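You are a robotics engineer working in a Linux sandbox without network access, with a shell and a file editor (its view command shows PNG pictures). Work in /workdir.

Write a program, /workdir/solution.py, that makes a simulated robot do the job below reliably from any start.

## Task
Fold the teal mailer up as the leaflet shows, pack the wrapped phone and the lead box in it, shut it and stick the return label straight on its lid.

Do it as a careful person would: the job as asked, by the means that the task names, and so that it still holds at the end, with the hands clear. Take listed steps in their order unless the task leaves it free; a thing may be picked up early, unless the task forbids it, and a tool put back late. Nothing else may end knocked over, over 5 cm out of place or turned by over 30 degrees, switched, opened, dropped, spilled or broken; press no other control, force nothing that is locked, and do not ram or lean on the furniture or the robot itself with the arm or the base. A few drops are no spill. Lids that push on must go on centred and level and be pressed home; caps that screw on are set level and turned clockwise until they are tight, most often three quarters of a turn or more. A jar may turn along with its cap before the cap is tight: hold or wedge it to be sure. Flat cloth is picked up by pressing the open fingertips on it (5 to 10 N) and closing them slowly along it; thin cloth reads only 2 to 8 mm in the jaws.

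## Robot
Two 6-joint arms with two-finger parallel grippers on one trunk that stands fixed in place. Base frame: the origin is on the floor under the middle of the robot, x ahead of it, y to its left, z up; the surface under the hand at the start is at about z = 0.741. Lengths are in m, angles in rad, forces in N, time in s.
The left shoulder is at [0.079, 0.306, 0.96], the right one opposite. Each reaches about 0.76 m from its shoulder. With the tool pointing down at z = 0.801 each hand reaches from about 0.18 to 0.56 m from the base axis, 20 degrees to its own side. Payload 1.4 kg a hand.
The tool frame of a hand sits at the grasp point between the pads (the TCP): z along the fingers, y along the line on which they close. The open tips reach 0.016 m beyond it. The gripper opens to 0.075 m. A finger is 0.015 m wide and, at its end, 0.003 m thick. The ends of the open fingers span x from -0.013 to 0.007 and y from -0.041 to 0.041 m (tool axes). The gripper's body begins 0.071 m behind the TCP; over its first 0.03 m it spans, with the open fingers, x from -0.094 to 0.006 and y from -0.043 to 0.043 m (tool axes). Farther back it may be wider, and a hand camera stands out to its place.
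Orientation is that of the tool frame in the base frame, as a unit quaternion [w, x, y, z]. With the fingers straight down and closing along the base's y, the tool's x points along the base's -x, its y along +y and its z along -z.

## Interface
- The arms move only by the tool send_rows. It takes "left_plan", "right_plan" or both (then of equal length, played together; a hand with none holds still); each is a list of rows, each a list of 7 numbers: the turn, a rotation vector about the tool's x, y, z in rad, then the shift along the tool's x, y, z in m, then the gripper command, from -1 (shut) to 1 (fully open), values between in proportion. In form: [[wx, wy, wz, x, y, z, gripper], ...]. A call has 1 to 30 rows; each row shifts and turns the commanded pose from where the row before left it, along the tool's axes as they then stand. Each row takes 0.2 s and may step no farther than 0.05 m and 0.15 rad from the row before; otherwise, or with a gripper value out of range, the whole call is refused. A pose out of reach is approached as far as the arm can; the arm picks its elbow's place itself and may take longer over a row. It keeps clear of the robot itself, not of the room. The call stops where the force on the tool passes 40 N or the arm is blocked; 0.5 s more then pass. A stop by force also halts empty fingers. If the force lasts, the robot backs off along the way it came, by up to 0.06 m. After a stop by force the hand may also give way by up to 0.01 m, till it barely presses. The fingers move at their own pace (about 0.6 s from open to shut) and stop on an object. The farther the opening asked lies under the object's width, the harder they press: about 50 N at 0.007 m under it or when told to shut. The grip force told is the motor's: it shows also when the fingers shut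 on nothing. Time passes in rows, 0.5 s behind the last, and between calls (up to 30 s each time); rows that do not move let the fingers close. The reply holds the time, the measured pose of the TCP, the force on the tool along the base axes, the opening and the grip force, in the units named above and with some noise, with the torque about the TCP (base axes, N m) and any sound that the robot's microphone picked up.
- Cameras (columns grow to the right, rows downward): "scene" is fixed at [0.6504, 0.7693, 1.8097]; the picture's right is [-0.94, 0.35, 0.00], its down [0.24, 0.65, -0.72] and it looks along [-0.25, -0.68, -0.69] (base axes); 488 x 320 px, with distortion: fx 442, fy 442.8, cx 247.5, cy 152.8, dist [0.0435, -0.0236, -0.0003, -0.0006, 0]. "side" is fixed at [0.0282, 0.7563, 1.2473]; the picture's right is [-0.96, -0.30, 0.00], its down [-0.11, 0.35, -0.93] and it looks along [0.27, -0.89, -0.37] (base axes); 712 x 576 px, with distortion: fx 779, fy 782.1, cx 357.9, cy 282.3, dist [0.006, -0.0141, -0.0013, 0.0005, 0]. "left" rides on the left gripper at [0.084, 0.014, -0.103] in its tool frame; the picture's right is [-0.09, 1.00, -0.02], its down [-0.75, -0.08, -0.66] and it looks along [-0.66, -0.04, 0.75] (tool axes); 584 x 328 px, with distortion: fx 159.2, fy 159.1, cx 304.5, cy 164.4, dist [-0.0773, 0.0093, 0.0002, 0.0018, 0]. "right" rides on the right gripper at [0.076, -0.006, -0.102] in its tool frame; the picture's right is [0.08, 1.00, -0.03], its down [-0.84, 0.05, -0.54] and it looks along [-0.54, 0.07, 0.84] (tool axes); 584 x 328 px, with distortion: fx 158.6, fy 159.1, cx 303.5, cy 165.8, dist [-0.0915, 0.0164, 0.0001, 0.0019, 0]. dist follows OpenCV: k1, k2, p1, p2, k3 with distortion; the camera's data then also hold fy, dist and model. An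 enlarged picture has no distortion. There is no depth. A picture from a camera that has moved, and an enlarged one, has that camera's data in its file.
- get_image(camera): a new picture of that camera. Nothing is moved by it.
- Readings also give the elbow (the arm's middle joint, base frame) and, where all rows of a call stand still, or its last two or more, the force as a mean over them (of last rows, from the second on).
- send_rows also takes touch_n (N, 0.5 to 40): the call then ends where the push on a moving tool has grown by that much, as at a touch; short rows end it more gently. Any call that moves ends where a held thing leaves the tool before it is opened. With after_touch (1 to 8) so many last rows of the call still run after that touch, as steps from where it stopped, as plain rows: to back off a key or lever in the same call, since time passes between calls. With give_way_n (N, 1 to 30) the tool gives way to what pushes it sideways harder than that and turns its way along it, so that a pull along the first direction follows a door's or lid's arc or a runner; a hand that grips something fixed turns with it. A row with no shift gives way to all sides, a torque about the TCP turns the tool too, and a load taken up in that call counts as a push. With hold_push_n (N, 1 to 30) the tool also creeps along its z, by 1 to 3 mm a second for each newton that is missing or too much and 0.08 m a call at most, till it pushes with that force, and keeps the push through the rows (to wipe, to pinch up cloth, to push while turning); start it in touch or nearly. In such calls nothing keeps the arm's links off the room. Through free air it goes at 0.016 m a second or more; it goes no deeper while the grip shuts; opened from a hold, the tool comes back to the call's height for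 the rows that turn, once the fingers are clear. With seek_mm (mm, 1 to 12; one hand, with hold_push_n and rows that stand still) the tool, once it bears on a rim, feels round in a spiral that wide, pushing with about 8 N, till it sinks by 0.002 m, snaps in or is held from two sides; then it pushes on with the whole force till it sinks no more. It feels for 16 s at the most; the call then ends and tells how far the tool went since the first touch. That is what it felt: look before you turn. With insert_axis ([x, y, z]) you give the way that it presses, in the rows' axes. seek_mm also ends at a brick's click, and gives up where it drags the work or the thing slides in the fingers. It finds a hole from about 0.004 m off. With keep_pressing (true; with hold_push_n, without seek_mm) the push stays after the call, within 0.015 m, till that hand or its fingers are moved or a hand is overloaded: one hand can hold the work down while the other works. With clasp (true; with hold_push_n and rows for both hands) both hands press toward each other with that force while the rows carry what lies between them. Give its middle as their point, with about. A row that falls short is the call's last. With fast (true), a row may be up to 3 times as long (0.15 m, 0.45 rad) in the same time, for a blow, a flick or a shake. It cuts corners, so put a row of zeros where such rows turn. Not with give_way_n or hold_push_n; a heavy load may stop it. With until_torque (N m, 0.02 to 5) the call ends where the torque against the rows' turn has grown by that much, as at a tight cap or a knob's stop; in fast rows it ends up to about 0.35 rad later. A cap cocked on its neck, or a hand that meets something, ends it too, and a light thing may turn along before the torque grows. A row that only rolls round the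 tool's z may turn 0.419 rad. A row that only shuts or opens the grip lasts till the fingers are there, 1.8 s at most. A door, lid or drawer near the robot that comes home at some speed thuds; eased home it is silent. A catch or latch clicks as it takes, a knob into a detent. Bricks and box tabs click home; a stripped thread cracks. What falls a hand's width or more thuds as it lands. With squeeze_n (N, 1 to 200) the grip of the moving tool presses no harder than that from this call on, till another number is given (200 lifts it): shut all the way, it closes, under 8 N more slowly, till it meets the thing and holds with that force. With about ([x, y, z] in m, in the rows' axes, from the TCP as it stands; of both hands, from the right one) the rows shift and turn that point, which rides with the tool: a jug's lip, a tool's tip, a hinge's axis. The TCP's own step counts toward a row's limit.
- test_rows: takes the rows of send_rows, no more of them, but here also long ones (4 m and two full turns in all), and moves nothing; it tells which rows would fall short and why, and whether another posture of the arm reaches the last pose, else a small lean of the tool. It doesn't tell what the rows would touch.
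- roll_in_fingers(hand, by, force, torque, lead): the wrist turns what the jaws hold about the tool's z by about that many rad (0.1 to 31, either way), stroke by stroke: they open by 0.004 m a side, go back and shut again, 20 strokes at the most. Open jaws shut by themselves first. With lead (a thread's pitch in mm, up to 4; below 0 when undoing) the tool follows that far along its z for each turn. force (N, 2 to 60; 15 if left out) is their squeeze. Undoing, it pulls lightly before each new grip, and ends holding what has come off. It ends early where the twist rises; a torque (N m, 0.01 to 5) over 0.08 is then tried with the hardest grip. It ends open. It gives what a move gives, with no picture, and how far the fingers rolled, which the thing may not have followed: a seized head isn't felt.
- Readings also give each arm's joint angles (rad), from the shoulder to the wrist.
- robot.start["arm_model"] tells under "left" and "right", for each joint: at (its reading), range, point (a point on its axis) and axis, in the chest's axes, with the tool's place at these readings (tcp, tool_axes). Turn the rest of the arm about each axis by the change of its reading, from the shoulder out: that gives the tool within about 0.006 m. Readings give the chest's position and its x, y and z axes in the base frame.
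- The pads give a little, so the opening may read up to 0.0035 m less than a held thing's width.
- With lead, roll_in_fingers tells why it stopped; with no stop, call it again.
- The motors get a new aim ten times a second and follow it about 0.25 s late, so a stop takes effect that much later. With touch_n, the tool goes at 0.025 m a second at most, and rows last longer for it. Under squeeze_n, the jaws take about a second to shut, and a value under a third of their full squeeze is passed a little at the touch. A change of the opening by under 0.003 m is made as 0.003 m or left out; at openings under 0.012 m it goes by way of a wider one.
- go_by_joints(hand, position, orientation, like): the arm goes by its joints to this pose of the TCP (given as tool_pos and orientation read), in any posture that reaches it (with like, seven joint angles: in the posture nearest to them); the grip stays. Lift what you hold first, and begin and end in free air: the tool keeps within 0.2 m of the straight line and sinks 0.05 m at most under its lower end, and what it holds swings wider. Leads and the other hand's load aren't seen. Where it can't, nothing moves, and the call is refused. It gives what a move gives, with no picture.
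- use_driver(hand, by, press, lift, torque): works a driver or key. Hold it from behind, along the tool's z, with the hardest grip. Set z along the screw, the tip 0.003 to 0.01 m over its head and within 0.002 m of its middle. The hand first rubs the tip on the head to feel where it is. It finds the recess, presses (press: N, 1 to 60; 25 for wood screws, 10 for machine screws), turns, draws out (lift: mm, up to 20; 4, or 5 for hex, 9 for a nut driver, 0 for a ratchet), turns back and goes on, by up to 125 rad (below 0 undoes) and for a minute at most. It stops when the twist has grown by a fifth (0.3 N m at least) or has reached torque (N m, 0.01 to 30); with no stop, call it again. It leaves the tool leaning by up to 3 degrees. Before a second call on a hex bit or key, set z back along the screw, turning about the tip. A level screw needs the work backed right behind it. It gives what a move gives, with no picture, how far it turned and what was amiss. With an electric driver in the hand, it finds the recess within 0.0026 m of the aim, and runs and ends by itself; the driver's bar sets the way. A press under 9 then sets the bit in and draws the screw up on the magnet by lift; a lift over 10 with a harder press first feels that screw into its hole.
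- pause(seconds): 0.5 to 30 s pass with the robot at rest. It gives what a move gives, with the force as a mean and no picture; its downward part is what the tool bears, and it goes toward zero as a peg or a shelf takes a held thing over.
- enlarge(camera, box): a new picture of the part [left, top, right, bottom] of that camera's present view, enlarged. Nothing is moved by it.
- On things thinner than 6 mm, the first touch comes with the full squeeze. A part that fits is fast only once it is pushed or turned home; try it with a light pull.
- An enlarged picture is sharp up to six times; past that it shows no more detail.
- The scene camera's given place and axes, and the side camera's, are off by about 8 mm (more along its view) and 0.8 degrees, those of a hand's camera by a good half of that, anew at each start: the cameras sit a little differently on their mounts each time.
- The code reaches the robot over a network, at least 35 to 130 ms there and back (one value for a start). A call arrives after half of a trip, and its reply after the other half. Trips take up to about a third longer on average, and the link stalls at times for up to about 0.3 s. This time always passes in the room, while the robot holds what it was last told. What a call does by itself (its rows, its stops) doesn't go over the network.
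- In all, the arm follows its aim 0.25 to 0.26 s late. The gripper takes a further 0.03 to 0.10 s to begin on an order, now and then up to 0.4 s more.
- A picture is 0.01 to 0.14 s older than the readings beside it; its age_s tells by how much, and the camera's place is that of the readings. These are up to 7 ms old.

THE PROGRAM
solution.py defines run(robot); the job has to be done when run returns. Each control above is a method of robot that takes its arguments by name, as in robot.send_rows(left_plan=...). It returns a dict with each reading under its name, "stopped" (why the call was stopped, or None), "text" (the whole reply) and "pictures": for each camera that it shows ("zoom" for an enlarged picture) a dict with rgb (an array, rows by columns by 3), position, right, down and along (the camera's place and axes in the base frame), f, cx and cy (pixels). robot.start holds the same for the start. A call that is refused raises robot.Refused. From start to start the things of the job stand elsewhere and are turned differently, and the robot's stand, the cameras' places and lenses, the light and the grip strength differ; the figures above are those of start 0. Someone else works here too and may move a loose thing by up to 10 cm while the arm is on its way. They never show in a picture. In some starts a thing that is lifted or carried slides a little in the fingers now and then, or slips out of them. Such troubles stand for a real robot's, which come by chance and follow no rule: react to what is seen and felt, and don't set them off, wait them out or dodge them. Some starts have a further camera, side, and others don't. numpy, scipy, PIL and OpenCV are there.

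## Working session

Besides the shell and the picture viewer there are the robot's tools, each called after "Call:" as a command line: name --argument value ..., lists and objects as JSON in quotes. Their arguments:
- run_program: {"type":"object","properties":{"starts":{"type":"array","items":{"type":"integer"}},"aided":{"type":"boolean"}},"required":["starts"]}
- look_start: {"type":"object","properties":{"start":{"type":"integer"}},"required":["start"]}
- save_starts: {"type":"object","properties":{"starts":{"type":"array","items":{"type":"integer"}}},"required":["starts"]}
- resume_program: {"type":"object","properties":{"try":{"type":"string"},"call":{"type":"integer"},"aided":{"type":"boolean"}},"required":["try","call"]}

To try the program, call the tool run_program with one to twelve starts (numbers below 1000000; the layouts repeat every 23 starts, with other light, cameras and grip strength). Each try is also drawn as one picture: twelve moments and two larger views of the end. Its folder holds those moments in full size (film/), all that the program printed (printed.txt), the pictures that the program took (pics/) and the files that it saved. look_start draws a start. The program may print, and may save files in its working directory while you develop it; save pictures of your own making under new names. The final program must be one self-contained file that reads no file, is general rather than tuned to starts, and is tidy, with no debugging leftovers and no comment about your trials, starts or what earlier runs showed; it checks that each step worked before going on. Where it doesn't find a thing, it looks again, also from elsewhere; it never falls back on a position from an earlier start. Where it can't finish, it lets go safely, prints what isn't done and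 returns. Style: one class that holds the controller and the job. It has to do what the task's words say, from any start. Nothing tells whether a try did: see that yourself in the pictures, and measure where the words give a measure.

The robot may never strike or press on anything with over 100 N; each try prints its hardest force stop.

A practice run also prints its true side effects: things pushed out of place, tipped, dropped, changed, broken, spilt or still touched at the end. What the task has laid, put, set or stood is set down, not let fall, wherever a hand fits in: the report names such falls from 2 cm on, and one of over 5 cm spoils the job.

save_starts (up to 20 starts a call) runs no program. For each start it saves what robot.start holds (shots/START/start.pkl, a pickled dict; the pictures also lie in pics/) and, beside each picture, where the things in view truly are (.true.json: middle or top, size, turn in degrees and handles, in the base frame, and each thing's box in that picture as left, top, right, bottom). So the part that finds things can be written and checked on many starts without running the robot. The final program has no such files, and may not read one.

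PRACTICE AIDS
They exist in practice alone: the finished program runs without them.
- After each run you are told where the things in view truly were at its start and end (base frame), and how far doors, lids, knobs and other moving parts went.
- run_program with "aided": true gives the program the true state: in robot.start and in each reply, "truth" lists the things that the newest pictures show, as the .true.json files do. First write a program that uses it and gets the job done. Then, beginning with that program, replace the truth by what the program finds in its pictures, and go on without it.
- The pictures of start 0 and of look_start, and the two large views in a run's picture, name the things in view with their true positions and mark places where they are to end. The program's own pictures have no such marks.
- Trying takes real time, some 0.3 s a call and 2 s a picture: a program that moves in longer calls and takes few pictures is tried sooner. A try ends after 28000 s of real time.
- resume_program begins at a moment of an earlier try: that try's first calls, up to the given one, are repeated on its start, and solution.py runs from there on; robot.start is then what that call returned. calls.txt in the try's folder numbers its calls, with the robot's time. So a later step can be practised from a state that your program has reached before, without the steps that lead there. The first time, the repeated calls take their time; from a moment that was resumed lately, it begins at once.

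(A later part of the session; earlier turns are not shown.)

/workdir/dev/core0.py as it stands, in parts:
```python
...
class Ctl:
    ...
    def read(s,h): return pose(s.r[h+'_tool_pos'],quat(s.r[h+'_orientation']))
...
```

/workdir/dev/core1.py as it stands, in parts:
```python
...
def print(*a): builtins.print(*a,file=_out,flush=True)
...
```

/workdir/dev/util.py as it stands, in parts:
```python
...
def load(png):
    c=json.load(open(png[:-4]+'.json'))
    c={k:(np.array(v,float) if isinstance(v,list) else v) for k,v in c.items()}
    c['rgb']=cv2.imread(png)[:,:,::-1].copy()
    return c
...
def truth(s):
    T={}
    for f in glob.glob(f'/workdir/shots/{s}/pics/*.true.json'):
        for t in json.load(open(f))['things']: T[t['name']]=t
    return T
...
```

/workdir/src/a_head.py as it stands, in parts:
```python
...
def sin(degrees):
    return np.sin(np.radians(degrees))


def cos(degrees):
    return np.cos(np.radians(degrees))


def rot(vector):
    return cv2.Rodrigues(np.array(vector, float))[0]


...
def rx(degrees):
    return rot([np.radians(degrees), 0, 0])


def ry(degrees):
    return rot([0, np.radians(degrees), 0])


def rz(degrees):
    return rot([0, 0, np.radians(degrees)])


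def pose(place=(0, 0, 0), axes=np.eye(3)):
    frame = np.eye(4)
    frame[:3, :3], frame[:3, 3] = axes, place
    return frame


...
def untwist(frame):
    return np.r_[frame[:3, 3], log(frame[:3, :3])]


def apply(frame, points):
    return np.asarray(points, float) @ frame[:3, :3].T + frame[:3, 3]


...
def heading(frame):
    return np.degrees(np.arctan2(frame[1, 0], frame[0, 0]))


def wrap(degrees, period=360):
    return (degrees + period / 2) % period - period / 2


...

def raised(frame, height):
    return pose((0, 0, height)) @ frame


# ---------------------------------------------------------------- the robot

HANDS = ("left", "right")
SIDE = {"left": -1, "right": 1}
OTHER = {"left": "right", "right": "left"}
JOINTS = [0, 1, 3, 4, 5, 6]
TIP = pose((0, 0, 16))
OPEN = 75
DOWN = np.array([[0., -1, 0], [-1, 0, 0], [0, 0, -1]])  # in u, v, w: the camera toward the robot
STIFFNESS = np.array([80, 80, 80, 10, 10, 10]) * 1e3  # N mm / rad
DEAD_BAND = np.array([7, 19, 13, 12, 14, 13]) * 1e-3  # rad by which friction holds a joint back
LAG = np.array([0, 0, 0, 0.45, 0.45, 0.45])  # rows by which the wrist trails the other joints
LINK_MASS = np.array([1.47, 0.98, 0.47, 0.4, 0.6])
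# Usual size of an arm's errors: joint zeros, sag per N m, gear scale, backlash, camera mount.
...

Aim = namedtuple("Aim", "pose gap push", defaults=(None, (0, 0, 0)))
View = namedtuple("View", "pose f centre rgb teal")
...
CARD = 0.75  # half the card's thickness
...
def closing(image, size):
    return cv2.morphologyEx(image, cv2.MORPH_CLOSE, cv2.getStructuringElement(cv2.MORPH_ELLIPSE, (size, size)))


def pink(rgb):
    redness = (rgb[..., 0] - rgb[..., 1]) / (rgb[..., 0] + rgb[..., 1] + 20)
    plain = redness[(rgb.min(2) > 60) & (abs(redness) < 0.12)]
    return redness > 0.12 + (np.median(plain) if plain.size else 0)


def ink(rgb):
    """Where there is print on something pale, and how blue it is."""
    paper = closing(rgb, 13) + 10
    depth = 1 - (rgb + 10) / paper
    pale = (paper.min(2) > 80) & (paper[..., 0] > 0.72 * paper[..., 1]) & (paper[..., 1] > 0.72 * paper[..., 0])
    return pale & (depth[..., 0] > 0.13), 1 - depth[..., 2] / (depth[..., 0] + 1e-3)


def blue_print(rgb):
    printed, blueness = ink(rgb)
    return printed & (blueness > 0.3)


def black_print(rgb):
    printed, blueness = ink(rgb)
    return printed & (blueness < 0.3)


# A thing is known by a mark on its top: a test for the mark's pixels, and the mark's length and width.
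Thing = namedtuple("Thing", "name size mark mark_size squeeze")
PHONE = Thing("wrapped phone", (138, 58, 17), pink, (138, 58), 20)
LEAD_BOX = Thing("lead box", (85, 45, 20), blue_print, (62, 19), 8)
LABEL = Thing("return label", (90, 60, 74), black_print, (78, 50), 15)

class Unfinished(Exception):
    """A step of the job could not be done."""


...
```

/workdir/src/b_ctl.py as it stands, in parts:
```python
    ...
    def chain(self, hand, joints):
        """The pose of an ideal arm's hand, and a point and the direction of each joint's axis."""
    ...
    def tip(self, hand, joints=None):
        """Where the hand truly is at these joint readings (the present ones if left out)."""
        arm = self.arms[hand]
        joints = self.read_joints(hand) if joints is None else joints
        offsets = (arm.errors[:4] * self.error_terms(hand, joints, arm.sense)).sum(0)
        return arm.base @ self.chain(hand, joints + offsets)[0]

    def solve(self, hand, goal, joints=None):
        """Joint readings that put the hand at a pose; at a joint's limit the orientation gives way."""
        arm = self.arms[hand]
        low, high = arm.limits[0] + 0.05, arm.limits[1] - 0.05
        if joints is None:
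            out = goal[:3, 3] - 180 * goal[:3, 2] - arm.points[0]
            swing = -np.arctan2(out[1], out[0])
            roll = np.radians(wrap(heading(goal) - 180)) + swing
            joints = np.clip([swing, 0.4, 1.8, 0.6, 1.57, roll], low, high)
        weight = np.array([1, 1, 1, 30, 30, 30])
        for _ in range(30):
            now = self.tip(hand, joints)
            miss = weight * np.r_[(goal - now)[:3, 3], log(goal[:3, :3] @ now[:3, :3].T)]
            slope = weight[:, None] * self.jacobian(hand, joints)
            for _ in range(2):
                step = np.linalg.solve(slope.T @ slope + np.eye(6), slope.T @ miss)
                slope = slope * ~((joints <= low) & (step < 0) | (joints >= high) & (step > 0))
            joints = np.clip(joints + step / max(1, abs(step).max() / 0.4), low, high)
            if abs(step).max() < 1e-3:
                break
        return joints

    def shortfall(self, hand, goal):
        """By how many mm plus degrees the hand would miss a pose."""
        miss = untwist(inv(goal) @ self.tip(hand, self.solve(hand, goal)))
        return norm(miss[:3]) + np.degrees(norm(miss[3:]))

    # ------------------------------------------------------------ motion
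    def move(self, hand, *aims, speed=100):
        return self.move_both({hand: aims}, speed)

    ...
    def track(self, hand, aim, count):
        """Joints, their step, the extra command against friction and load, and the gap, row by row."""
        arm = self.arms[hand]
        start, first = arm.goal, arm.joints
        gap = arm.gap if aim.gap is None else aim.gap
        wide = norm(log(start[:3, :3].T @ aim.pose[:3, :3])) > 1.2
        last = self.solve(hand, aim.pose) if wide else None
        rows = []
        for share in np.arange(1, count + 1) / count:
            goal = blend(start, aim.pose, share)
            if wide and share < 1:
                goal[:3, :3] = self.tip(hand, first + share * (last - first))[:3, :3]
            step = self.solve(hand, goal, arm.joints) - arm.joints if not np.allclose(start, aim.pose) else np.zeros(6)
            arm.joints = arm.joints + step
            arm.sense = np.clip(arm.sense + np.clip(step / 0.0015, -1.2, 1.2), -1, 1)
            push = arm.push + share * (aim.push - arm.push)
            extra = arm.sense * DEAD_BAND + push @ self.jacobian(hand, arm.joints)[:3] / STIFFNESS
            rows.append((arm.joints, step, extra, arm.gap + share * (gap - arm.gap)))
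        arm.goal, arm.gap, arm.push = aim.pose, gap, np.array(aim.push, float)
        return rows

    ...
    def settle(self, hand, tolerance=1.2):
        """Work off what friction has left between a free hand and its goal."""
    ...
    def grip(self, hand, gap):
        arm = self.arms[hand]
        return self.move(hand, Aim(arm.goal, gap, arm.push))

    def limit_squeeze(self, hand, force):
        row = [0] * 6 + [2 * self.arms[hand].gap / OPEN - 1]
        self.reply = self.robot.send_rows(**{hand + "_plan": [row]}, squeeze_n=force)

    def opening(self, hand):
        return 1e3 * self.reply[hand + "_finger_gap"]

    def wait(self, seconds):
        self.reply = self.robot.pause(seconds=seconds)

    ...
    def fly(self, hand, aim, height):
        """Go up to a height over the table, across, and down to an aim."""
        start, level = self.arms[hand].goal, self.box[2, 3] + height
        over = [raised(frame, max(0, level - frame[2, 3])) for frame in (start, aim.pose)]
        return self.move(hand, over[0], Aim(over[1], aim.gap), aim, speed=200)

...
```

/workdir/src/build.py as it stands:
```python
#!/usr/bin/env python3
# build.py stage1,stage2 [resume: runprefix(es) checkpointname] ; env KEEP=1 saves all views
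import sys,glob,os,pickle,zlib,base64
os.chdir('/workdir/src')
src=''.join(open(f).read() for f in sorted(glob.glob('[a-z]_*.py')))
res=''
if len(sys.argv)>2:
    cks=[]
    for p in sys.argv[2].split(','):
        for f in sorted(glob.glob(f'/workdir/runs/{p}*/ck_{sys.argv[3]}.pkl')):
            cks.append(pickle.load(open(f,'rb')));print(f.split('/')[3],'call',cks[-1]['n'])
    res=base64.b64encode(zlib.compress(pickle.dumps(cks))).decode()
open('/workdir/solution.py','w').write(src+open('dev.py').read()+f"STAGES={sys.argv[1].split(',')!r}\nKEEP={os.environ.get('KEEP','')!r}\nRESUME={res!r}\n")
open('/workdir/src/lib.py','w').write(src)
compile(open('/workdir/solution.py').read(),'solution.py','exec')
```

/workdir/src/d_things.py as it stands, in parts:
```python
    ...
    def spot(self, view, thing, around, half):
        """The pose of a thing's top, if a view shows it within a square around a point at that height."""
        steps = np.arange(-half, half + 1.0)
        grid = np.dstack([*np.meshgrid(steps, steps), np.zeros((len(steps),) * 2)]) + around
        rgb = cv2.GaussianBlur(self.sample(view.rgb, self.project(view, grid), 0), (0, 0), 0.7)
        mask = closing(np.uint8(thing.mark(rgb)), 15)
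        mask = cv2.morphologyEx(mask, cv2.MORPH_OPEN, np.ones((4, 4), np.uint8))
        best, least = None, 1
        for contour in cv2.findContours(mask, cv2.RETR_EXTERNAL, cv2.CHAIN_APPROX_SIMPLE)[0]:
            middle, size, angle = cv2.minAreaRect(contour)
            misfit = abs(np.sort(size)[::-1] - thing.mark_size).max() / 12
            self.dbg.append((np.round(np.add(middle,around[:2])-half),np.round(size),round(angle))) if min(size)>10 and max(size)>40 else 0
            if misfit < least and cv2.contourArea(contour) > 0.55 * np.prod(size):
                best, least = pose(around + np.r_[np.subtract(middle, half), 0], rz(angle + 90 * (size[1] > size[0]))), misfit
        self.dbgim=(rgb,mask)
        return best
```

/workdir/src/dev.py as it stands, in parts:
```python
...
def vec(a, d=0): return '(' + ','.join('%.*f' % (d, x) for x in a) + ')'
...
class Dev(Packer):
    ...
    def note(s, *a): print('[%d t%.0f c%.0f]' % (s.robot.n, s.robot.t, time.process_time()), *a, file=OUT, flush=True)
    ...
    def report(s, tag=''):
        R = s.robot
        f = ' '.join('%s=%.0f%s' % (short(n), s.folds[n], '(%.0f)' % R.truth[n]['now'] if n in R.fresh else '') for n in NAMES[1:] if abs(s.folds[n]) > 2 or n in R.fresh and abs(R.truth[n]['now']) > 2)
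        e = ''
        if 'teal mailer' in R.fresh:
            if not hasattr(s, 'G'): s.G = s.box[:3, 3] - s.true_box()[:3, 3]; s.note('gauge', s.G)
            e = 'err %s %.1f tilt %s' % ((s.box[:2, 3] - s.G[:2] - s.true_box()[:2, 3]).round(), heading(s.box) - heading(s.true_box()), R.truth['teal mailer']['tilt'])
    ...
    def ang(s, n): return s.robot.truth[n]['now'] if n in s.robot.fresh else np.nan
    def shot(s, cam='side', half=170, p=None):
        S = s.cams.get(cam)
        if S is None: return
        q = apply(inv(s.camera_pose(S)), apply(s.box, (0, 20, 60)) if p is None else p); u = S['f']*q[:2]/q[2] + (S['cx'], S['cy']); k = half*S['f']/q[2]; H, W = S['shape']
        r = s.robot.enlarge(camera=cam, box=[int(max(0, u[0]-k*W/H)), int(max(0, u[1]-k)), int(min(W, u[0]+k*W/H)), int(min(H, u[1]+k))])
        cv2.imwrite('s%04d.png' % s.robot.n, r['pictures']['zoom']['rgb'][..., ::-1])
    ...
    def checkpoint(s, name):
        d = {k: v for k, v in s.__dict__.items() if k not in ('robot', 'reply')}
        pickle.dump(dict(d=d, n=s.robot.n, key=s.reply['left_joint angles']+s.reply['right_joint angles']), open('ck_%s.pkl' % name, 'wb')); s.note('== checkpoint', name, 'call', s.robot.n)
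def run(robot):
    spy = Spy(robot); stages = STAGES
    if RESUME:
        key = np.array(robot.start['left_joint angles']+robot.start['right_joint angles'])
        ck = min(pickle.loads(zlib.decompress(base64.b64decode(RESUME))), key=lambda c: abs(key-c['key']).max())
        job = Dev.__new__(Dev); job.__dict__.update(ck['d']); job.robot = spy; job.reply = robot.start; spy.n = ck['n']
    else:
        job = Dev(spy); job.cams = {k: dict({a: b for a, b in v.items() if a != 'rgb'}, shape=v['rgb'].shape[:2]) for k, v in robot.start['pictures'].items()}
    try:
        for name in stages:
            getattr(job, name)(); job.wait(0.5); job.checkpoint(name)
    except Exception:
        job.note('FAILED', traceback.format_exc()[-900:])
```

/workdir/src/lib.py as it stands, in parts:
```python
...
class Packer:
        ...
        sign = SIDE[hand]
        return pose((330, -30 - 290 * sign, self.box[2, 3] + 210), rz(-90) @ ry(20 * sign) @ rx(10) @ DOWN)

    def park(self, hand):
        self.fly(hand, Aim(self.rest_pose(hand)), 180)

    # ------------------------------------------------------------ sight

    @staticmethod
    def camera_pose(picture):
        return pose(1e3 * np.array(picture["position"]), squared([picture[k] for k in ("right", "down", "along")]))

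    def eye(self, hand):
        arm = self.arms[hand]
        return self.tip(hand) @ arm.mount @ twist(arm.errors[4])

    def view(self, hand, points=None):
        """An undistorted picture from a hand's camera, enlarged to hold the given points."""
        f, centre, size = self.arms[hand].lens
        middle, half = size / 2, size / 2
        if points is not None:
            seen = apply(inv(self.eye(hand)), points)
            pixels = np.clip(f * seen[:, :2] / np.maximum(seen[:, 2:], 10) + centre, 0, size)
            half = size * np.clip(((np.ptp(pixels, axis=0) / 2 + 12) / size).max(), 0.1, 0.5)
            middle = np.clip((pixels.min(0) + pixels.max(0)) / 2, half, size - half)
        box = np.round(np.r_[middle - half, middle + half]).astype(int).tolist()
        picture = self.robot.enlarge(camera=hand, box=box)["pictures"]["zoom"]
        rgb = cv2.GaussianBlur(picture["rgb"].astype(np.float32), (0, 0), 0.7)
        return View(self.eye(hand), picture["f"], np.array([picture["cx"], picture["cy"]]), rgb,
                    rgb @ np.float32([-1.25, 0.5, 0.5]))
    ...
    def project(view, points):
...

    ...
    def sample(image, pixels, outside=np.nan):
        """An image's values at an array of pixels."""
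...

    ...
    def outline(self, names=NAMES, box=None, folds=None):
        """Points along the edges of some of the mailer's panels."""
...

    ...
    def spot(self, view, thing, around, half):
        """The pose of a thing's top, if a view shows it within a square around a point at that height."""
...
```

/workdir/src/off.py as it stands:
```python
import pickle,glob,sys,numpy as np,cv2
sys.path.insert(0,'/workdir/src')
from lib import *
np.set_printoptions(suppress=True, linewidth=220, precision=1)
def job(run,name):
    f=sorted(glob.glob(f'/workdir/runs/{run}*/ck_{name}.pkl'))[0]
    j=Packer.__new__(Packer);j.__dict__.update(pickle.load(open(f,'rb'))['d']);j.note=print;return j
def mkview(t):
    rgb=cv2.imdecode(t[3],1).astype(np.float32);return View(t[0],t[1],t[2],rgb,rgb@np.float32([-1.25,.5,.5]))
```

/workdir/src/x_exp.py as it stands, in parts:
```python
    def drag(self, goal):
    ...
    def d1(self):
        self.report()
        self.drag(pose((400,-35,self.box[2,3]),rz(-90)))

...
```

View /workdir/view/a.png

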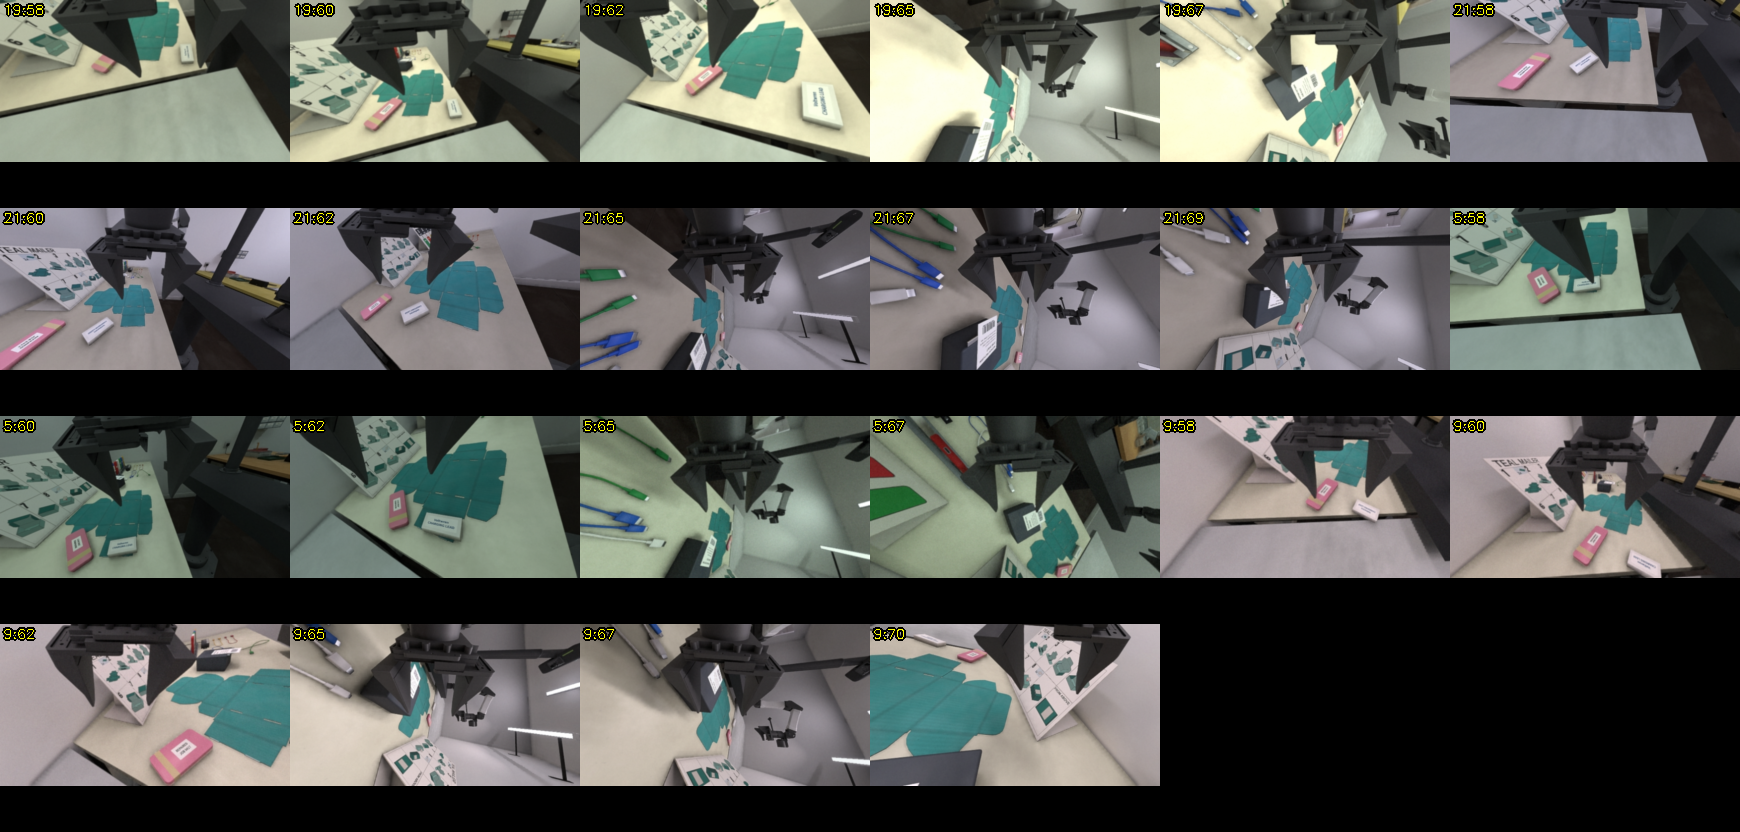

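```bash
cd /workdir/src; python3 - <<'E'
s=open('b_ctl.py').read()
a=s.index("        if joints is None:\n            out = goal");b=s.index("        weight = np.array([1, 1, 1, 30")
s=s[:a]+"        joints = np.clip(self.rough_joints(hand, goal) if joints is None else joints, low, high)\n"+s[b:]
s=s.replace('''    def solve(self''','''    def rough_joints(self, hand, goal):
        mirror = np.array([1, SIDE[hand], 1])
        wrist = mirror * (apply(goal, WRIST) - self.arms[hand].points[0])
        swing = np.arctan2(wrist[1], wrist[0])
        x, _, z = (mirror * goal[:3, :3].T) @ rot([0, 0, swing])
        pitch = np.arctan2(z[0], -z[2])
        level = -np.array([np.cos(pitch), 0, np.sin(pitch)])
        return [swing, 0.4, 2, np.pi - 2.4 - pitch, np.arccos(z[1]), np.arctan2(x @ np.cross(z, level), x @ level)]

    def solve(self''')
s=s.replace('''            arm.joints = arm.joints + step
''','''            arm.joints = arm.joints + step
            if norm((self.tip(hand, arm.joints) - goal)[:3, 3]) > 25:
                raise Unfinished(f"a place is out of the {hand} arm's reach")
''')
open('b_ctl.py','w').write(s)
s=open('a_head.py').read()
s=s.replace("OPEN = 75\n","WRIST = (-44, 0, -182)\nOPEN = 75\n")
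open('a_head.py','w').write(s)
s=open('dev.py').read()
s=s.replace("job.note('FAILED', traceback.format_exc()[-900:])","job.note('FAILED', repr(sys.exc_info()[1]), [(f.name, f.lineno) for f in traceback.extract_tb(sys.exc_info()[2])][1:])")
open('dev.py','w').write(s)
E
./build.py sv; python3 - <<'E'
from off import *
import json
j=job('024','t2');rng=np.random.default_rng(0)
for h in HANDS:
    bad=0;n=0;lo,hi=j.arms[h].limits
    while n<300:
        q=rng.uniform([-.8,-.3,1,-1.45,.3,-1.95],[1.3,1.3,2.9,1.45,2.8,1.95]);T=j.tip(h,q)
        if not(740<T[2,3]<1050 and T[0,3]>200 and T[2,2]<0.1): continue
        n+=1;bad+=j.shortfall(h,T)>1
    print(h,bad)
sys.path.insert(0,'../dev');from util import truth
tiles=[]
for s in (5,9,19,21):
    j=job(f'030_start{s}','calibrate');T=truth(s);G=j.box[:3,3]-1e3*np.array(T['teal mailer']['centre'])
    for f in sorted(glob.glob(f'../runs/030_start{s}/view*.pkl'))[26:29]:
        v=mkview(pickle.load(open(f,'rb'))['view'])
        for th in (PHONE,LEAD_BOX):
            j.dbg=[];r=j.spot(v,th,np.array([500,200,j.box[2,3]+th.size[2]]),330);t=T[th.name]
            print(s,th.name[:4],None if r is None else ((r[:2,3]-G[:2]-1e3*np.array(t['centre'][:2])).round(),round(wrap(heading(r)-t['yaw'],180))),[d[1].tolist() for d in j.dbg])
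        im=np.uint8(j.dbgim[0][...,::-1]);im[blue_print(j.dbgim[0])]=(0,0,255);tiles.append(cv2.resize(im,(330,330),interpolation=cv2.INTER_AREA))
cv2.imwrite('../view/a.png',np.vstack([np.hstack(tiles[k::3]) for k in range(3)]))
E
```

```text
left 0
right 0
5 wrap None [[59.0, 27.0], [60.0, 107.0]]
5 lead None []
5 wrap None [[59.0, 27.0], [60.0, 106.0]]
5 lead None []
5 wrap None [[60.0, 26.0], [60.0, 105.0]]
5 lead (array([-3.,  2.]), 0) [[14.0, 55.0]]
9 wrap None [[20.0, 60.0], [102.0, 61.0]]
9 lead None []
9 wrap None [[20.0, 60.0], [103.0, 60.0]]
9 lead None []
9 wrap None [[18.0, 60.0], [103.0, 60.0]]
9 lead None []
19 wrap None [[19.0, 69.0], [25.0, 70.0]]
19 lead None []
19 wrap None [[16.0, 65.0], [105.0, 65.0]]
19 lead None []
19 wrap None [[16.0, 66.0], [107.0, 68.0]]
19 lead (array([-0.,  0.]), 0) [[52.0, 14.0]]
21 wrap None [[105.0, 72.0], [18.0, 70.0]]
21 lead None []
21 wrap None [[101.0, 72.0], [17.0, 69.0]]
21 lead None []
21 wrap None [[103.0, 70.0], [16.0, 67.0]]
21 lead None []
```

View /workdir/view/a.png

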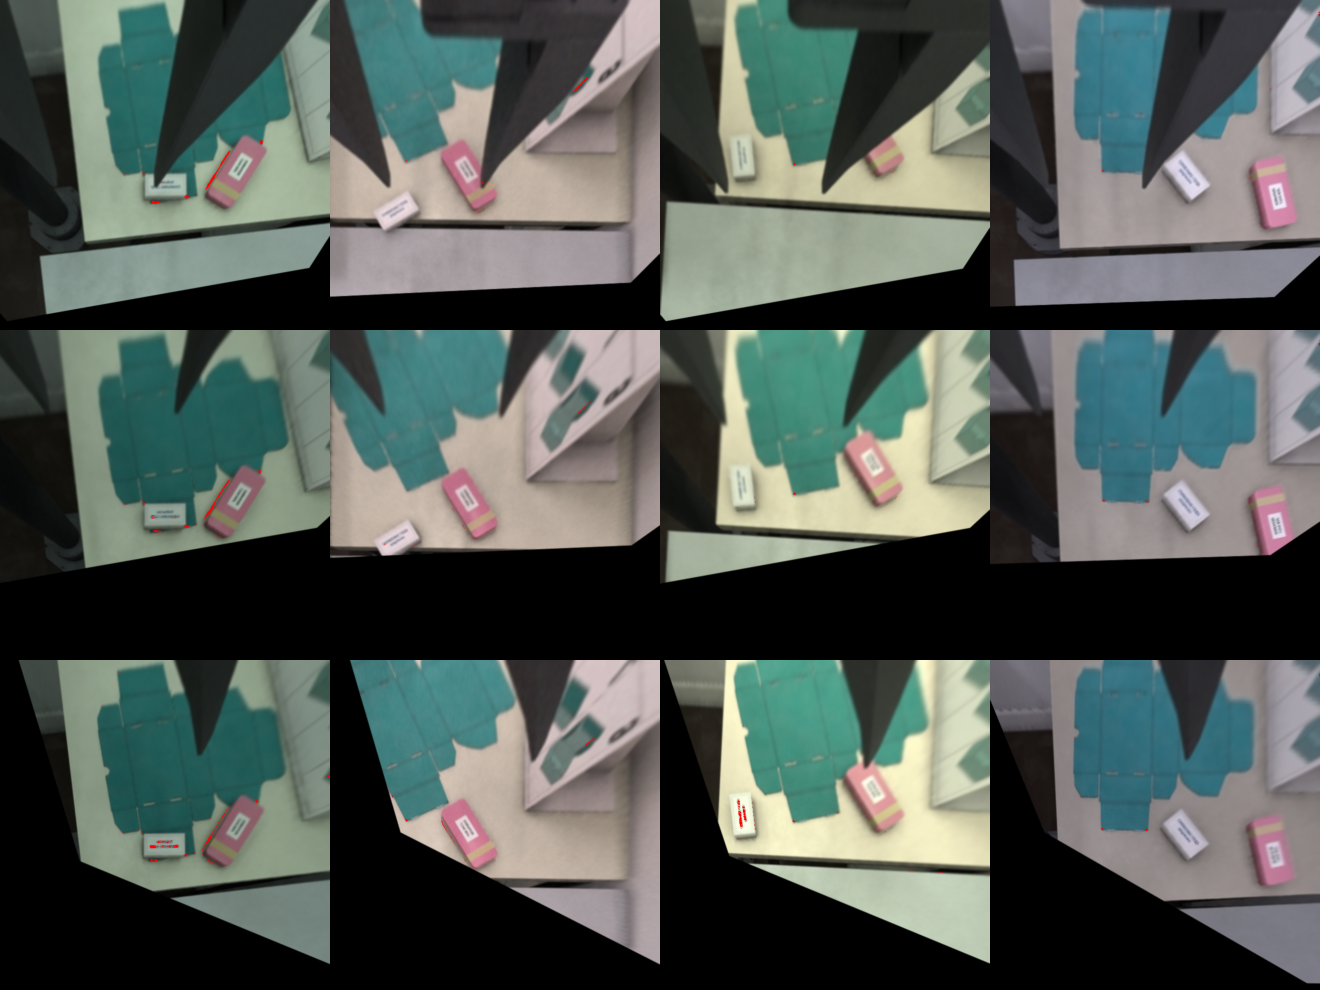

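```bash
cd /workdir/src; python3 - <<'E'
s=open('a_head.py').read()
a=s.index("def pink(");b=s.index("# A thing is known")
s=s[:a]+'''def pink(rgb):
    redness = (rgb[..., 0] - rgb[..., 1]) / (rgb[..., 0] + rgb[..., 1] + 20)
    plain = redness[(rgb.min(2) > 60) & (abs(redness) < 0.12)]
    return closing(np.uint8(redness > 0.1 + (np.median(plain) if plain.size else 0)), 25)


def printed(rgb):
    """Where there is print with something pale all round it."""
    paper = closing(rgb, 13) + 10
    level = paper[..., :2].min(2)
    even = cv2.erode(level, np.ones((7, 7))) > 0.8 * cv2.dilate(level, np.ones((7, 7)))
    pale = (level > 70) & (level > 0.72 * paper[..., :2].max(2))
    return closing(np.uint8(even & pale & (rgb[..., 0] + 10 < 0.91 * paper[..., 0])), 15)


'''+s[b:]
s=s.replace("blue_print, (62, 19)","printed, (56, 17)").replace("black_print","printed").replace("pink, (138, 58)","pink, (139, 63)")
open('a_head.py','w').write(s)
s=open('d_things.py').read()
s=s.replace("""        mask = closing(np.uint8(thing.mark(rgb)), 15)
        mask = cv2.morphologyEx(mask, cv2.MORPH_OPEN, np.ones((4, 4), np.uint8))""","""        mask = cv2.morphologyEx(thing.mark(rgb), cv2.MORPH_OPEN, np.ones((3, 3), np.uint8))""")
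open('d_things.py','w').write(s)
E
./build.py sv; cat > tfind.py <<'E'
from off import *
sys.path.insert(0,'../dev');from util import truth
tiles=[]
for run,s in (('030',5),('030',9),('030',19),('030',21),('023',0),('023',14)):
    j=job(f'{run}_start{s}','calibrate');T=truth(s);G=j.box[:3,3]-1e3*np.array(T['teal mailer']['centre'])
    for f in sorted(glob.glob(f'../runs/{run}_start{s}/view*.pkl'))[26:29]:
        v=mkview(pickle.load(open(f,'rb'))['view']);print(s,end=' ')
        for th in (PHONE,LEAD_BOX):
            j.dbg=[];r=j.spot(v,th,np.array([500,200,j.box[2,3]+th.size[2]]),330);t=T[th.name]
            print(th.name[:4],None if r is None else ((r[:2,3]-G[:2]-1e3*np.array(t['centre'][:2])).round().tolist(),round(wrap(heading(r)-t['yaw'],180))),[np.int32(d[1]).tolist() for d in j.dbg][:4],end=' ')
        print()
E
python3 tfind.py
```

```text
5 wrap ([-2.0, 7.0], 1) [[61, 151]] lead None [[98, 44], [50, 120], [199, 39]] 
5 wrap ([-4.0, 6.0], 1) [[61, 149]] lead None [[91, 51], [49, 118], [150, 46]] 
5 wrap ([-7.0, 6.0], 1) [[61, 147]] lead None [[91, 49], [48, 119], [81, 27]] 
9 wrap ([-1.0, 7.0], 0) [[140, 63]] lead ([-0.0, 3.0], 0) [[18, 58], [15, 59], [82, 61], [85, 38]] 
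9 wrap ([-0.0, 4.0], 0) [[140, 61]] lead ([1.0, 0.0], 0) [[16, 60], [65, 31], [48, 18], [11, 82]] 
9 wrap ([-1.0, 4.0], 0) [[139, 61]] lead None [[65, 19], [11, 77], [11, 72]] 
19 wrap None [[63, 71]] lead ([-2.0, 2.0], 0) [[63, 30], [39, 89], [58, 15], [98, 50]] 
19 wrap ([-4.0, 9.0], 2) [[140, 68]] lead ([-2.0, 2.0], 0) [[40, 86], [58, 15], [52, 40], [136, 40]] 
19 wrap ([-2.0, 3.0], 2) [[142, 70]] lead ([-1.0, -1.0], 0) [[60, 16], [42, 91], [128, 12]] 
21 wrap ([-7.0, 9.0], 0) [[139, 73]] lead ([-1.0, 4.0], 0) [[99, 37], [141, 48], [65, 17], [120, 36]] 
21 wrap ([-9.0, 5.0], 1) [[135, 74]] lead ([-2.0, 3.0], 0) [[98, 35], [65, 17], [102, 22]] 
21 wrap ([-13.0, 5.0], 0) [[137, 73]] lead ([-4.0, 2.0], -1) [[93, 16], [65, 17]] 
0 wrap ([-1.0, 7.0], 1) [[146, 68]] lead ([2.0, 3.0], -1) [[91, 22], [62, 17], [189, 15]] 
0 wrap ([-3.0, -4.0], 0) [[151, 65]] lead None [[10, 411], [62, 15]] 
0 wrap None [] lead None [] 
14 wrap None [[111, 71]] lead ([-2.0, 1.0], 1) [[12, 70], [56, 15], [85, 36]] 
14 wrap None [[162, 64]] lead None [[14, 113], [10, 400], [50, 77]] 
14 wrap None [[165, 66]] lead None [] 
```

```bash
cd /workdir/src; python3 - <<'E'
s=open('a_head.py').read()
a=s.index("def pink(");b=s.index("# A thing is known")
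s=s[:a]+'''def pink(rgb):
    redness = (rgb[..., 0] - rgb[..., 1]) / (rgb[..., 0] + rgb[..., 1] + 60)
    redness -= np.median(np.r_[0, redness[(rgb.min(2) > 60) & (abs(redness) < 0.1)]])
    return closing(np.uint8(redness > 0.6 * np.median(np.r_[0.15, redness[redness > 0.1]])), 25)


def printed(rgb):
    """Where there is print with something pale all round it."""
    paper = closing(rgb, 13) + 10
    level = paper[..., :2].min(2)
    even = cv2.erode(level, np.ones((7, 7))) > 0.8 * cv2.dilate(level, np.ones((7, 7)))
    pale = (level > 70) & (level > 0.72 * paper[..., :2].max(2))
    return closing(np.uint8(even & pale & (rgb[..., 0] + 10 < 0.92 * paper[..., 0])), 7)


'''+s[b:]
s=s.replace("(56, 17)","(58, 17)").replace("(139, 63)","(138, 61)")
open('a_head.py','w').write(s)
s=open('d_things.py').read()
s=s.replace("abs(np.sort(size)[::-1] - thing.mark_size).max() / 12","(abs(np.sort(size)[::-1] - thing.mark_size) / np.sqrt(thing.mark_size)).max() / 1.5")
open('d_things.py','w').write(s)
E
./build.py sv; python3 tfind.py
```

```text
5 wrap ([-2.0, 7.0], 1) [[59, 148]] lead None [[99, 44], [50, 120], [200, 40]] 
5 wrap ([-4.0, 7.0], 1) [[59, 147]] lead ([-1.0, 1.0], 0) [[16, 60], [96, 42], [46, 119], [152, 50]] 
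5 wrap ([-7.0, 6.0], 1) [[60, 145]] lead ([-2.0, 1.0], 1) [[15, 58], [95, 42], [48, 119], [111, 31]] 
9 wrap ([-1.0, 7.0], 0) [[139, 61]] lead None [[29, 69], [16, 60], [85, 38], [11, 54]] 
9 wrap ([-0.0, 4.0], 0) [[139, 60]] lead ([1.0, 1.0], 0) [[16, 59], [64, 30], [48, 17], [11, 84]] 
9 wrap ([-1.0, 4.0], 0) [[138, 60]] lead ([469.0, -284.0], -9) [[11, 52], [11, 74]] 
19 wrap None [[62, 70]] lead ([-1.0, 2.0], 0) [[63, 30], [40, 90], [59, 16], [91, 57]] 
19 wrap ([-3.0, 9.0], 2) [[141, 68]] lead ([-2.0, 2.0], 0) [[59, 15], [41, 89], [136, 40], [74, 50]] 
19 wrap ([-1.0, 3.0], 2) [[142, 70]] lead ([-1.0, -1.0], 0) [[60, 15], [43, 93], [128, 12]] 
21 wrap ([-7.0, 9.0], 0) [[139, 72]] lead ([-1.0, 4.0], -1) [[100, 38], [142, 48], [65, 18], [125, 27]] 
21 wrap ([-9.0, 5.0], 0) [[134, 73]] lead ([-2.0, 3.0], 0) [[98, 37], [65, 17]] 
21 wrap ([-13.0, 5.0], 0) [[137, 72]] lead ([-4.0, 2.0], -1) [[99, 34], [65, 17]] 
0 wrap ([-1.0, 7.0], 1) [[145, 67]] lead ([2.0, 3.0], -1) [[91, 22], [62, 17], [190, 15]] 
0 wrap ([-2.0, -4.0], 0) [[148, 64]] lead None [[11, 399]] 
0 wrap None [] lead None [] 
14 wrap None [[110, 70]] lead ([-2.0, 1.0], 1) [[56, 15], [85, 36]] 
14 wrap None [[159, 63]] lead None [[10, 400], [51, 77]] 
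14 wrap None [[164, 64]] lead None [] 
```

```bash
cd /workdir/src; python3 - <<'E'
s=open('a_head.py').read()
s=s.replace('''Aim = namedtuple(''','''FINGER = [(0, -6, 2.3), (-14, -18, 4.5), (-28, -30, 6.7), (-47, -47, 14), (-61, -70, 20), (-70, -98, 24)]  # z, x, thickness
HAND_BODY = np.vstack([lattice((-98, -41, -108), (6, 41, -86), 25), lattice((-70, -26, -210), (-18, 26, -130), 26),
                       lattice((70, -25, -150), (103, 25, -112), 40)])

Aim = namedtuple(''')
s=s.replace('''def raised(frame, height):
    return pose((0, 0, height)) @ frame
''','''def raised(frame, height):
    return pose((0, 0, height)) @ frame


def lattice(low, high, spacing):
    return np.array(list(product(*[np.linspace(a, b, 1 + int(np.ceil((b - a) / spacing))) for a, b in zip(low, high)])))


def clearance(points, top, size):
    """How far points stay from a cuboid that is given by the pose of its top; below 0 inside it."""
    beyond = abs(apply(inv(top), points) + (0, 0, size[2] / 2)) - np.divide(size, 2)
    return (norm(np.maximum(beyond, 0), axis=1) + np.minimum(beyond.max(1), 0)).min()


def footprint(top, size):
    return apply(top, lattice((-size[0] / 2, -size[1] / 2, -size[2]), (size[0] / 2, size[1] / 2, -size[2]), 15))
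''')
open('a_head.py','w').write(s)
s=open('b_ctl.py').read()
s=s.replace('''    def shortfall(self, hand, goal):
        """By how many mm plus degrees the hand would miss a pose."""
        miss = untwist(inv(goal) @ self.tip(hand, self.solve(hand, goal)))
        return norm(miss[:3]) + np.degrees(norm(miss[3:]))
''','''    @staticmethod
    def bulk(aim):
        """Points on a hand's fingers, body and camera."""
        fingers = [(x, side * (aim.gap / 2 + y), z) for z, edge, thick in FINGER
                   for x in (6, edge / 2, edge) for y in (0, thick) for side in (-1, 1)]
        return apply(aim.pose, np.vstack([fingers, HAND_BODY]))

    def shortfall(self, hand, goal):
        """By how many mm plus degrees a pose lies beyond easy reach, or too near the robot's trunk."""
        joints = self.solve(hand, goal)
        miss = untwist(inv(goal) @ self.tip(hand, joints))
        cramped = max(0, TRUNK_FRONT - apply(goal, HAND_BODY)[:, 0].min())
        return norm(miss[:3]) + np.degrees(norm(miss[3:]) + max(0, STRETCHED - joints[2])) + cramped
''')
open('b_ctl.py','w').write(s)
s=open('a_head.py').read()
s=s.replace("OPEN = 75\n","OPEN = 75\nTRUNK_FRONT = 165\nSTRETCHED = 0.55  # the elbow's angle where the arm is all but straight\n")
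open('a_head.py','w').write(s)
E
cat > d_things.py <<'E'

    # ------------------------------------------------------------ loose things

    def spot(self, view, thing, around, half):
        """Poses of whatever looks like a thing's top, in a square around a point at that height."""
        steps = np.arange(-half, half + 1.0)
        grid = np.dstack([*np.meshgrid(steps, steps), np.zeros((len(steps),) * 2)]) + around
        rgb = cv2.GaussianBlur(self.sample(view.rgb, self.project(view, grid), 0), (0, 0), 0.7)
        mask = cv2.morphologyEx(thing.mark(rgb), cv2.MORPH_OPEN, np.ones((3, 3), np.uint8))
        found = []
        for contour in cv2.findContours(mask, cv2.RETR_LIST, cv2.CHAIN_APPROX_SIMPLE)[0]:
            middle, size, angle = cv2.minAreaRect(contour)
            misfit = (abs(np.sort(size)[::-1] - thing.mark_size) / np.sqrt(thing.mark_size)).max()
            if misfit < 1.7 and -cv2.contourArea(contour, True) > 0.55 * np.prod(size):
                place = around + np.r_[np.subtract(middle, half), 0]
                found.append((misfit, pose(place, rz(angle + 90 * (size[1] > size[0])))))
        return [top for _, top in sorted(found, key=lambda pair: pair[0])]

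    def survey(self, hand, things):
        """Look from one place after another till each thing has shown twice at the same spot."""
        sightings = {thing: [] for thing in things}
        for looker, (x, y, height, out, back, roll) in product((hand, OTHER[hand]), LOOKOUTS):
            sign, table = SIDE[looker], self.box[2, 3] - CARD
            axes = rz(-90) @ ry(sign * out) @ rx(back) @ rz(sign * roll) @ DOWN
            self.fly(looker, Aim(pose((x, -sign * y, table + height), axes), OPEN), height)
            view = self.view(looker)
            for thing, before in list(sightings.items()):
                found = self.spot(view, thing, np.array([500, -sign * 230, table + thing.size[2]]), 340)
                again = [top for top in found if any(norm((top - old)[:2, 3]) < 14 for old in before)]
                before += found
                if again:
                    self.places[thing] = again[0]
                    del sightings[thing]
            if not sightings:
                return
        raise Unfinished("the " + " and the ".join(thing.name for thing in sightings) + " could not be found")

    def check_place(self, hand, thing):
        """Look closely at where a thing was; its shift since then, or None if it is gone."""
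        old = self.places[thing]
        view = self.view(hand, apply(old, lattice((-100, -80, 0), (100, 80, 0), 100)))
        found = self.spot(view, thing, old[:3, 3], 150)
        if not found:
            return None
        turn = wrap(heading(found[0]) - heading(old), 180)
        self.places[thing] = pose(found[0][:3, 3], rz(heading(old) + turn))
        return norm((found[0] - old)[:2, 3]) + abs(turn)

    def plan_grasp(self, thing, goal):
        """The best way to carry a thing: its cost, the hand's pose against the thing, and the thing's last pose."""
        top, options = self.places[thing], []
        other = LEAD_BOX if thing is PHONE else PHONE
        for flip, pitch, tilt in product((0, 180), (0, -15, 15, -30, 30), (0, -10, 10)):
            grasp = pose((0, 0, 5 + abs(tilt) / 3 - thing.size[2]), rz(flip) @ rx(180 + tilt) @ ry(pitch))
            cost = self.shortfall("left", top @ grasp) + abs(pitch) / 30 + abs(tilt) / 5
            if cost < 12:
                for end in (goal, goal @ pose(axes=rz(180))):
                    options.append((cost + self.shortfall("left", end @ grasp), grasp, end))
        shifted = [(cost + abs(shift) / 20, pose((shift, 0, 0)) @ grasp, end)
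                   for cost, grasp, end in options for shift in (0, -15, 15, -28, 28)]
        cramped = [max(0, 8 - clearance(self.bulk(Aim(top @ grasp, thing.size[1] + 17)), self.places[other], other.size))
                   for _, grasp, _ in shifted]
        return min([(cost + tight / 2, *rest) for (cost, *rest), tight in zip(shifted, cramped)],
                   key=lambda option: option[0], default=(np.inf, None, None))

    def pull_nearer(self, thing):
        """Draw a thing that lies too far away toward the shoulder, with the fingertips on its top."""
        top = self.places[thing]
        away = (top[:3, 3] - self.arms["left"].points[0]) * (1, 1, 0)
        bearing = np.degrees(np.arctan2(away[1], away[0]))
        spots = [pose(top[:3, 3], rz(bearing - 90) @ rx(lean) @ rz(-90) @ DOWN) for lean in range(20, 60, 5)]
        spot = min(spots, key=lambda frame: round(self.shortfall("left", raised(frame, 30))))
        shift = pose(-away / norm(away) * np.clip(norm(away) - 470, 50, 130))
        self.fly("left", Aim(raised(spot, 25), 0), 70)
        self.move("left", spot, Aim(spot, 0, (0, 0, -7)), Aim(shift @ spot, 0, (0, 0, -7)), shift @ spot,
                  raised(shift @ spot, 60), speed=50)
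        self.survey("left", [thing])

    def carry(self, thing, goal, height):
        """Take a thing to a pose with the left hand, its underside passing at a height; False if that failed."""
        hand, wide = "left", thing.size[1] + 17
        for _ in range(3):
            _, grasp, end = self.plan_grasp(thing, goal)
            if grasp is None:
                self.pull_nearer(thing)
                return False
            self.fly(hand, Aim(self.places[thing] @ grasp @ pose((0, 0, -70)), OPEN), height + 50)
            shift = self.check_place(hand, thing)
            if shift is None:
                self.survey(hand, [thing])
            elif shift < 20:
                break
        top = self.places[thing]
        self.move(hand, Aim(raised(top @ grasp, 30), wide))
        self.settle(hand, 2)
        self.move(hand, top @ grasp, speed=50)
        self.limit_squeeze(hand, thing.squeeze)
        self.grip(hand, thing.size[1] - 18)
        self.wait(0.5)
        self.note('grasp', thing.name, untwist(grasp), self.opening(hand))
        level = self.box[2, 3] + height + thing.size[2]
        path = [raised(frame @ grasp, level - frame[2, 3]) for frame in (top, end)]
        held = self.holds(hand, thing) and self.move(hand, *path, speed=120) and self.holds(hand, thing)
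        if held:
            self.settle(hand, 2)
            held = self.move(hand, end @ grasp, speed=60) and self.holds(hand, thing)
        self.grip(hand, self.opening(hand) + 10 if held else wide)
        self.move(hand, self.arms[hand].goal @ pose((0, 0, -75)))
        self.grip(hand, OPEN)
        self.places[thing] = end
        if not held or self.check_place(hand, thing) is None:
            self.survey(hand, [thing])
            return False
        return True

    def clear_away(self):
        """Set the phone and the lead box down to the left of where the mailer will be folded."""
        self.survey("left", [PHONE, LEAD_BOX])
        front, left = np.clip(self.box[0, 3] - 70, 310, 420), self.work[1, 3] + 280
        spots = lattice((front, left + 75, self.box[2, 3] - CARD), (front + 100, left + 175, self.box[2, 3] - CARD), 20)
        for _ in range(7):
            plans = []
            for thing, other in ((PHONE, LEAD_BOX), (LEAD_BOX, PHONE)):
                top = self.places[thing]
                if footprint(top, thing.size)[:, 1].min() < left - 10 or top[0, 3] > 560:
                    goals = [pose(spot + (0, 0, thing.size[2]), rz(90)) for spot in spots]
                    taken = np.vstack([footprint(self.places[other], other.size), self.outline()])
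                    goal = min(goals, key=lambda goal: 20 * max(0, 35 - clearance(taken, goal, thing.size))
                               + goal[1, 3] + abs(goal[0, 3] - front - 100 * (thing is PHONE)) / 2)
                    plans.append((self.plan_grasp(thing, goal)[0] + top[0, 3] / 200, thing, goal))
            if not plans:
                return
            self.carry(*min(plans, key=lambda plan: plan[0])[1:], 35)
            self.things()
        raise Unfinished("the phone and the lead box could not be moved off the blank")
E
python3 - <<'E'
s=open('a_head.py').read()
s=s.replace('''

class Unfinished''','''
# Where a hand looks for things from: x, y to its own side, height, lean out, lean back, roll.
LOOKOUTS = [(340, 270, 170, 10, 12, 0), (430, 300, 170, 12, 0, 90), (450, 250, 170, 0, 20, 20),
            (400, 400, 190, 0, 0, 90), (320, 330, 130, -5, -5, 30), (330, 210, 130, 15, 0, 60)]


class Unfinished''',1).replace("\n\n# Where a hand looks","\n# Where a hand looks")
open('a_head.py','w').write(s)
s=open('dev.py').read()
s=s.replace("    def shot(s,","""    def things(s):
        s.note('things', *['%s %s %.0f err %s %.0f%s' % (t.name[:4], vec(p[:2, 3]), heading(p), vec(p[:2, 3] - s.G[:2] - 1e3*np.array(s.robot.truth[t.name]['centre'][:2])), wrap(heading(p) - s.robot.truth[t.name]['yaw'], 90), '' if t.name in s.robot.fresh else '?') for t, p in s.places.items() if t.name in s.robot.truth])
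    def shot(s,""")
s=s.replace("d = {k: v for k, v in s.__dict__.items() if k not in ('robot', 'reply')}","d = {k: v for k, v in s.__dict__.items() if k not in ('robot', 'reply')}; d['places'] = {t.name: p for t, p in s.places.items()}")
s=s.replace("spy.n = ck['n']\n","spy.n = ck['n']\n        job.places = {t: ck['d']['places'][t.name] for t in (PHONE, LEAD_BOX, LABEL) if t.name in ck['d'].get('places', {})}\n")
open('dev.py','w').write(s)
s=open('x_exp.py').read()
s=s[:s.index('    def sv')]+'''    def c1(self):
        self.report()
        self.work=pose((400,-25,self.box[2,3]),rz(-90))
        self.clear_away()

'''
s=s.replace("self.drag(pose((400,-35,self.box[2,3]),rz(-90)))","self.drag(self.work)")
open('x_exp.py','w').write(s)
E
./build.py c1,d1 023_start14,030_start21 calibrate; python3 - <<'E'
from off import *
import time
sys.path.insert(0,'../dev');from util import truth
j=job('024','t2')
for q3 in (.1,.2,.3,.4,.55,.8):print(q3,round(norm(j.chain('left',[0,.4,q3,0,1.57,0])[1][3]-j.chain('left',[0,.4,q3,0,1.57,0])[1][1])),end='; ')
t0=time.time()
for s in range(23):
    T=truth(s);j.places={th:pose((*(1e3*np.array(T[th.name]['centre'][:2])),735+th.size[2]),rz(T[th.name]['yaw'])) for th in(PHONE,LEAD_BOX)}
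    print(s,[round(j.plan_grasp(th,pose((400,340,755),rz(90)))[0],1) for th in (PHONE,LEAD_BOX)],end=' ')
print((time.time()-t0)/46)
E
```

```text
023_start14 call 56
030_start21 call 56
0.1 515; 0.2 516; 0.3 516; 0.4 515; 0.55 510; 0.8 496; 0 [np.float64(0.0), np.float64(0.0)] 1 [np.float64(2.0), np.float64(0.0)] 2 [np.float64(4.1), np.float64(0.0)] 3 [np.float64(0.5), np.float64(0.0)] 4 [np.float64(1.0), np.float64(0.0)] 5 [np.float64(3.0), np.float64(0.0)] 6 [np.float64(0.0), np.float64(0.0)] 7 [np.float64(0.0), np.float64(1.8)] 8 [np.float64(0.5), np.float64(0.0)] 9 [np.float64(0.0), np.float64(0.0)] 10 [np.float64(0.0), np.float64(0.0)] 11 [np.float64(0.0), np.float64(0.0)] 12 [np.float64(0.0), np.float64(0.5)] 13 [np.float64(1.0), np.float64(0.0)] 14 [np.float64(1.0), np.float64(0.0)] 15 [np.float64(0.0), np.float64(0.0)] 16 [np.float64(0.5), np.float64(0.0)] 17 [np.float64(0.0), np.float64(0.0)] 18 [np.float64(2.7), np.float64(0.0)] 19 [np.float64(2.0), np.float64(0.0)] 20 [np.float64(0.0), np.float64(0.0)] 21 [inf, np.float64(0.5)] 22 [np.float64(0.5), np.float64(0.0)] 0.20222859278969144
```

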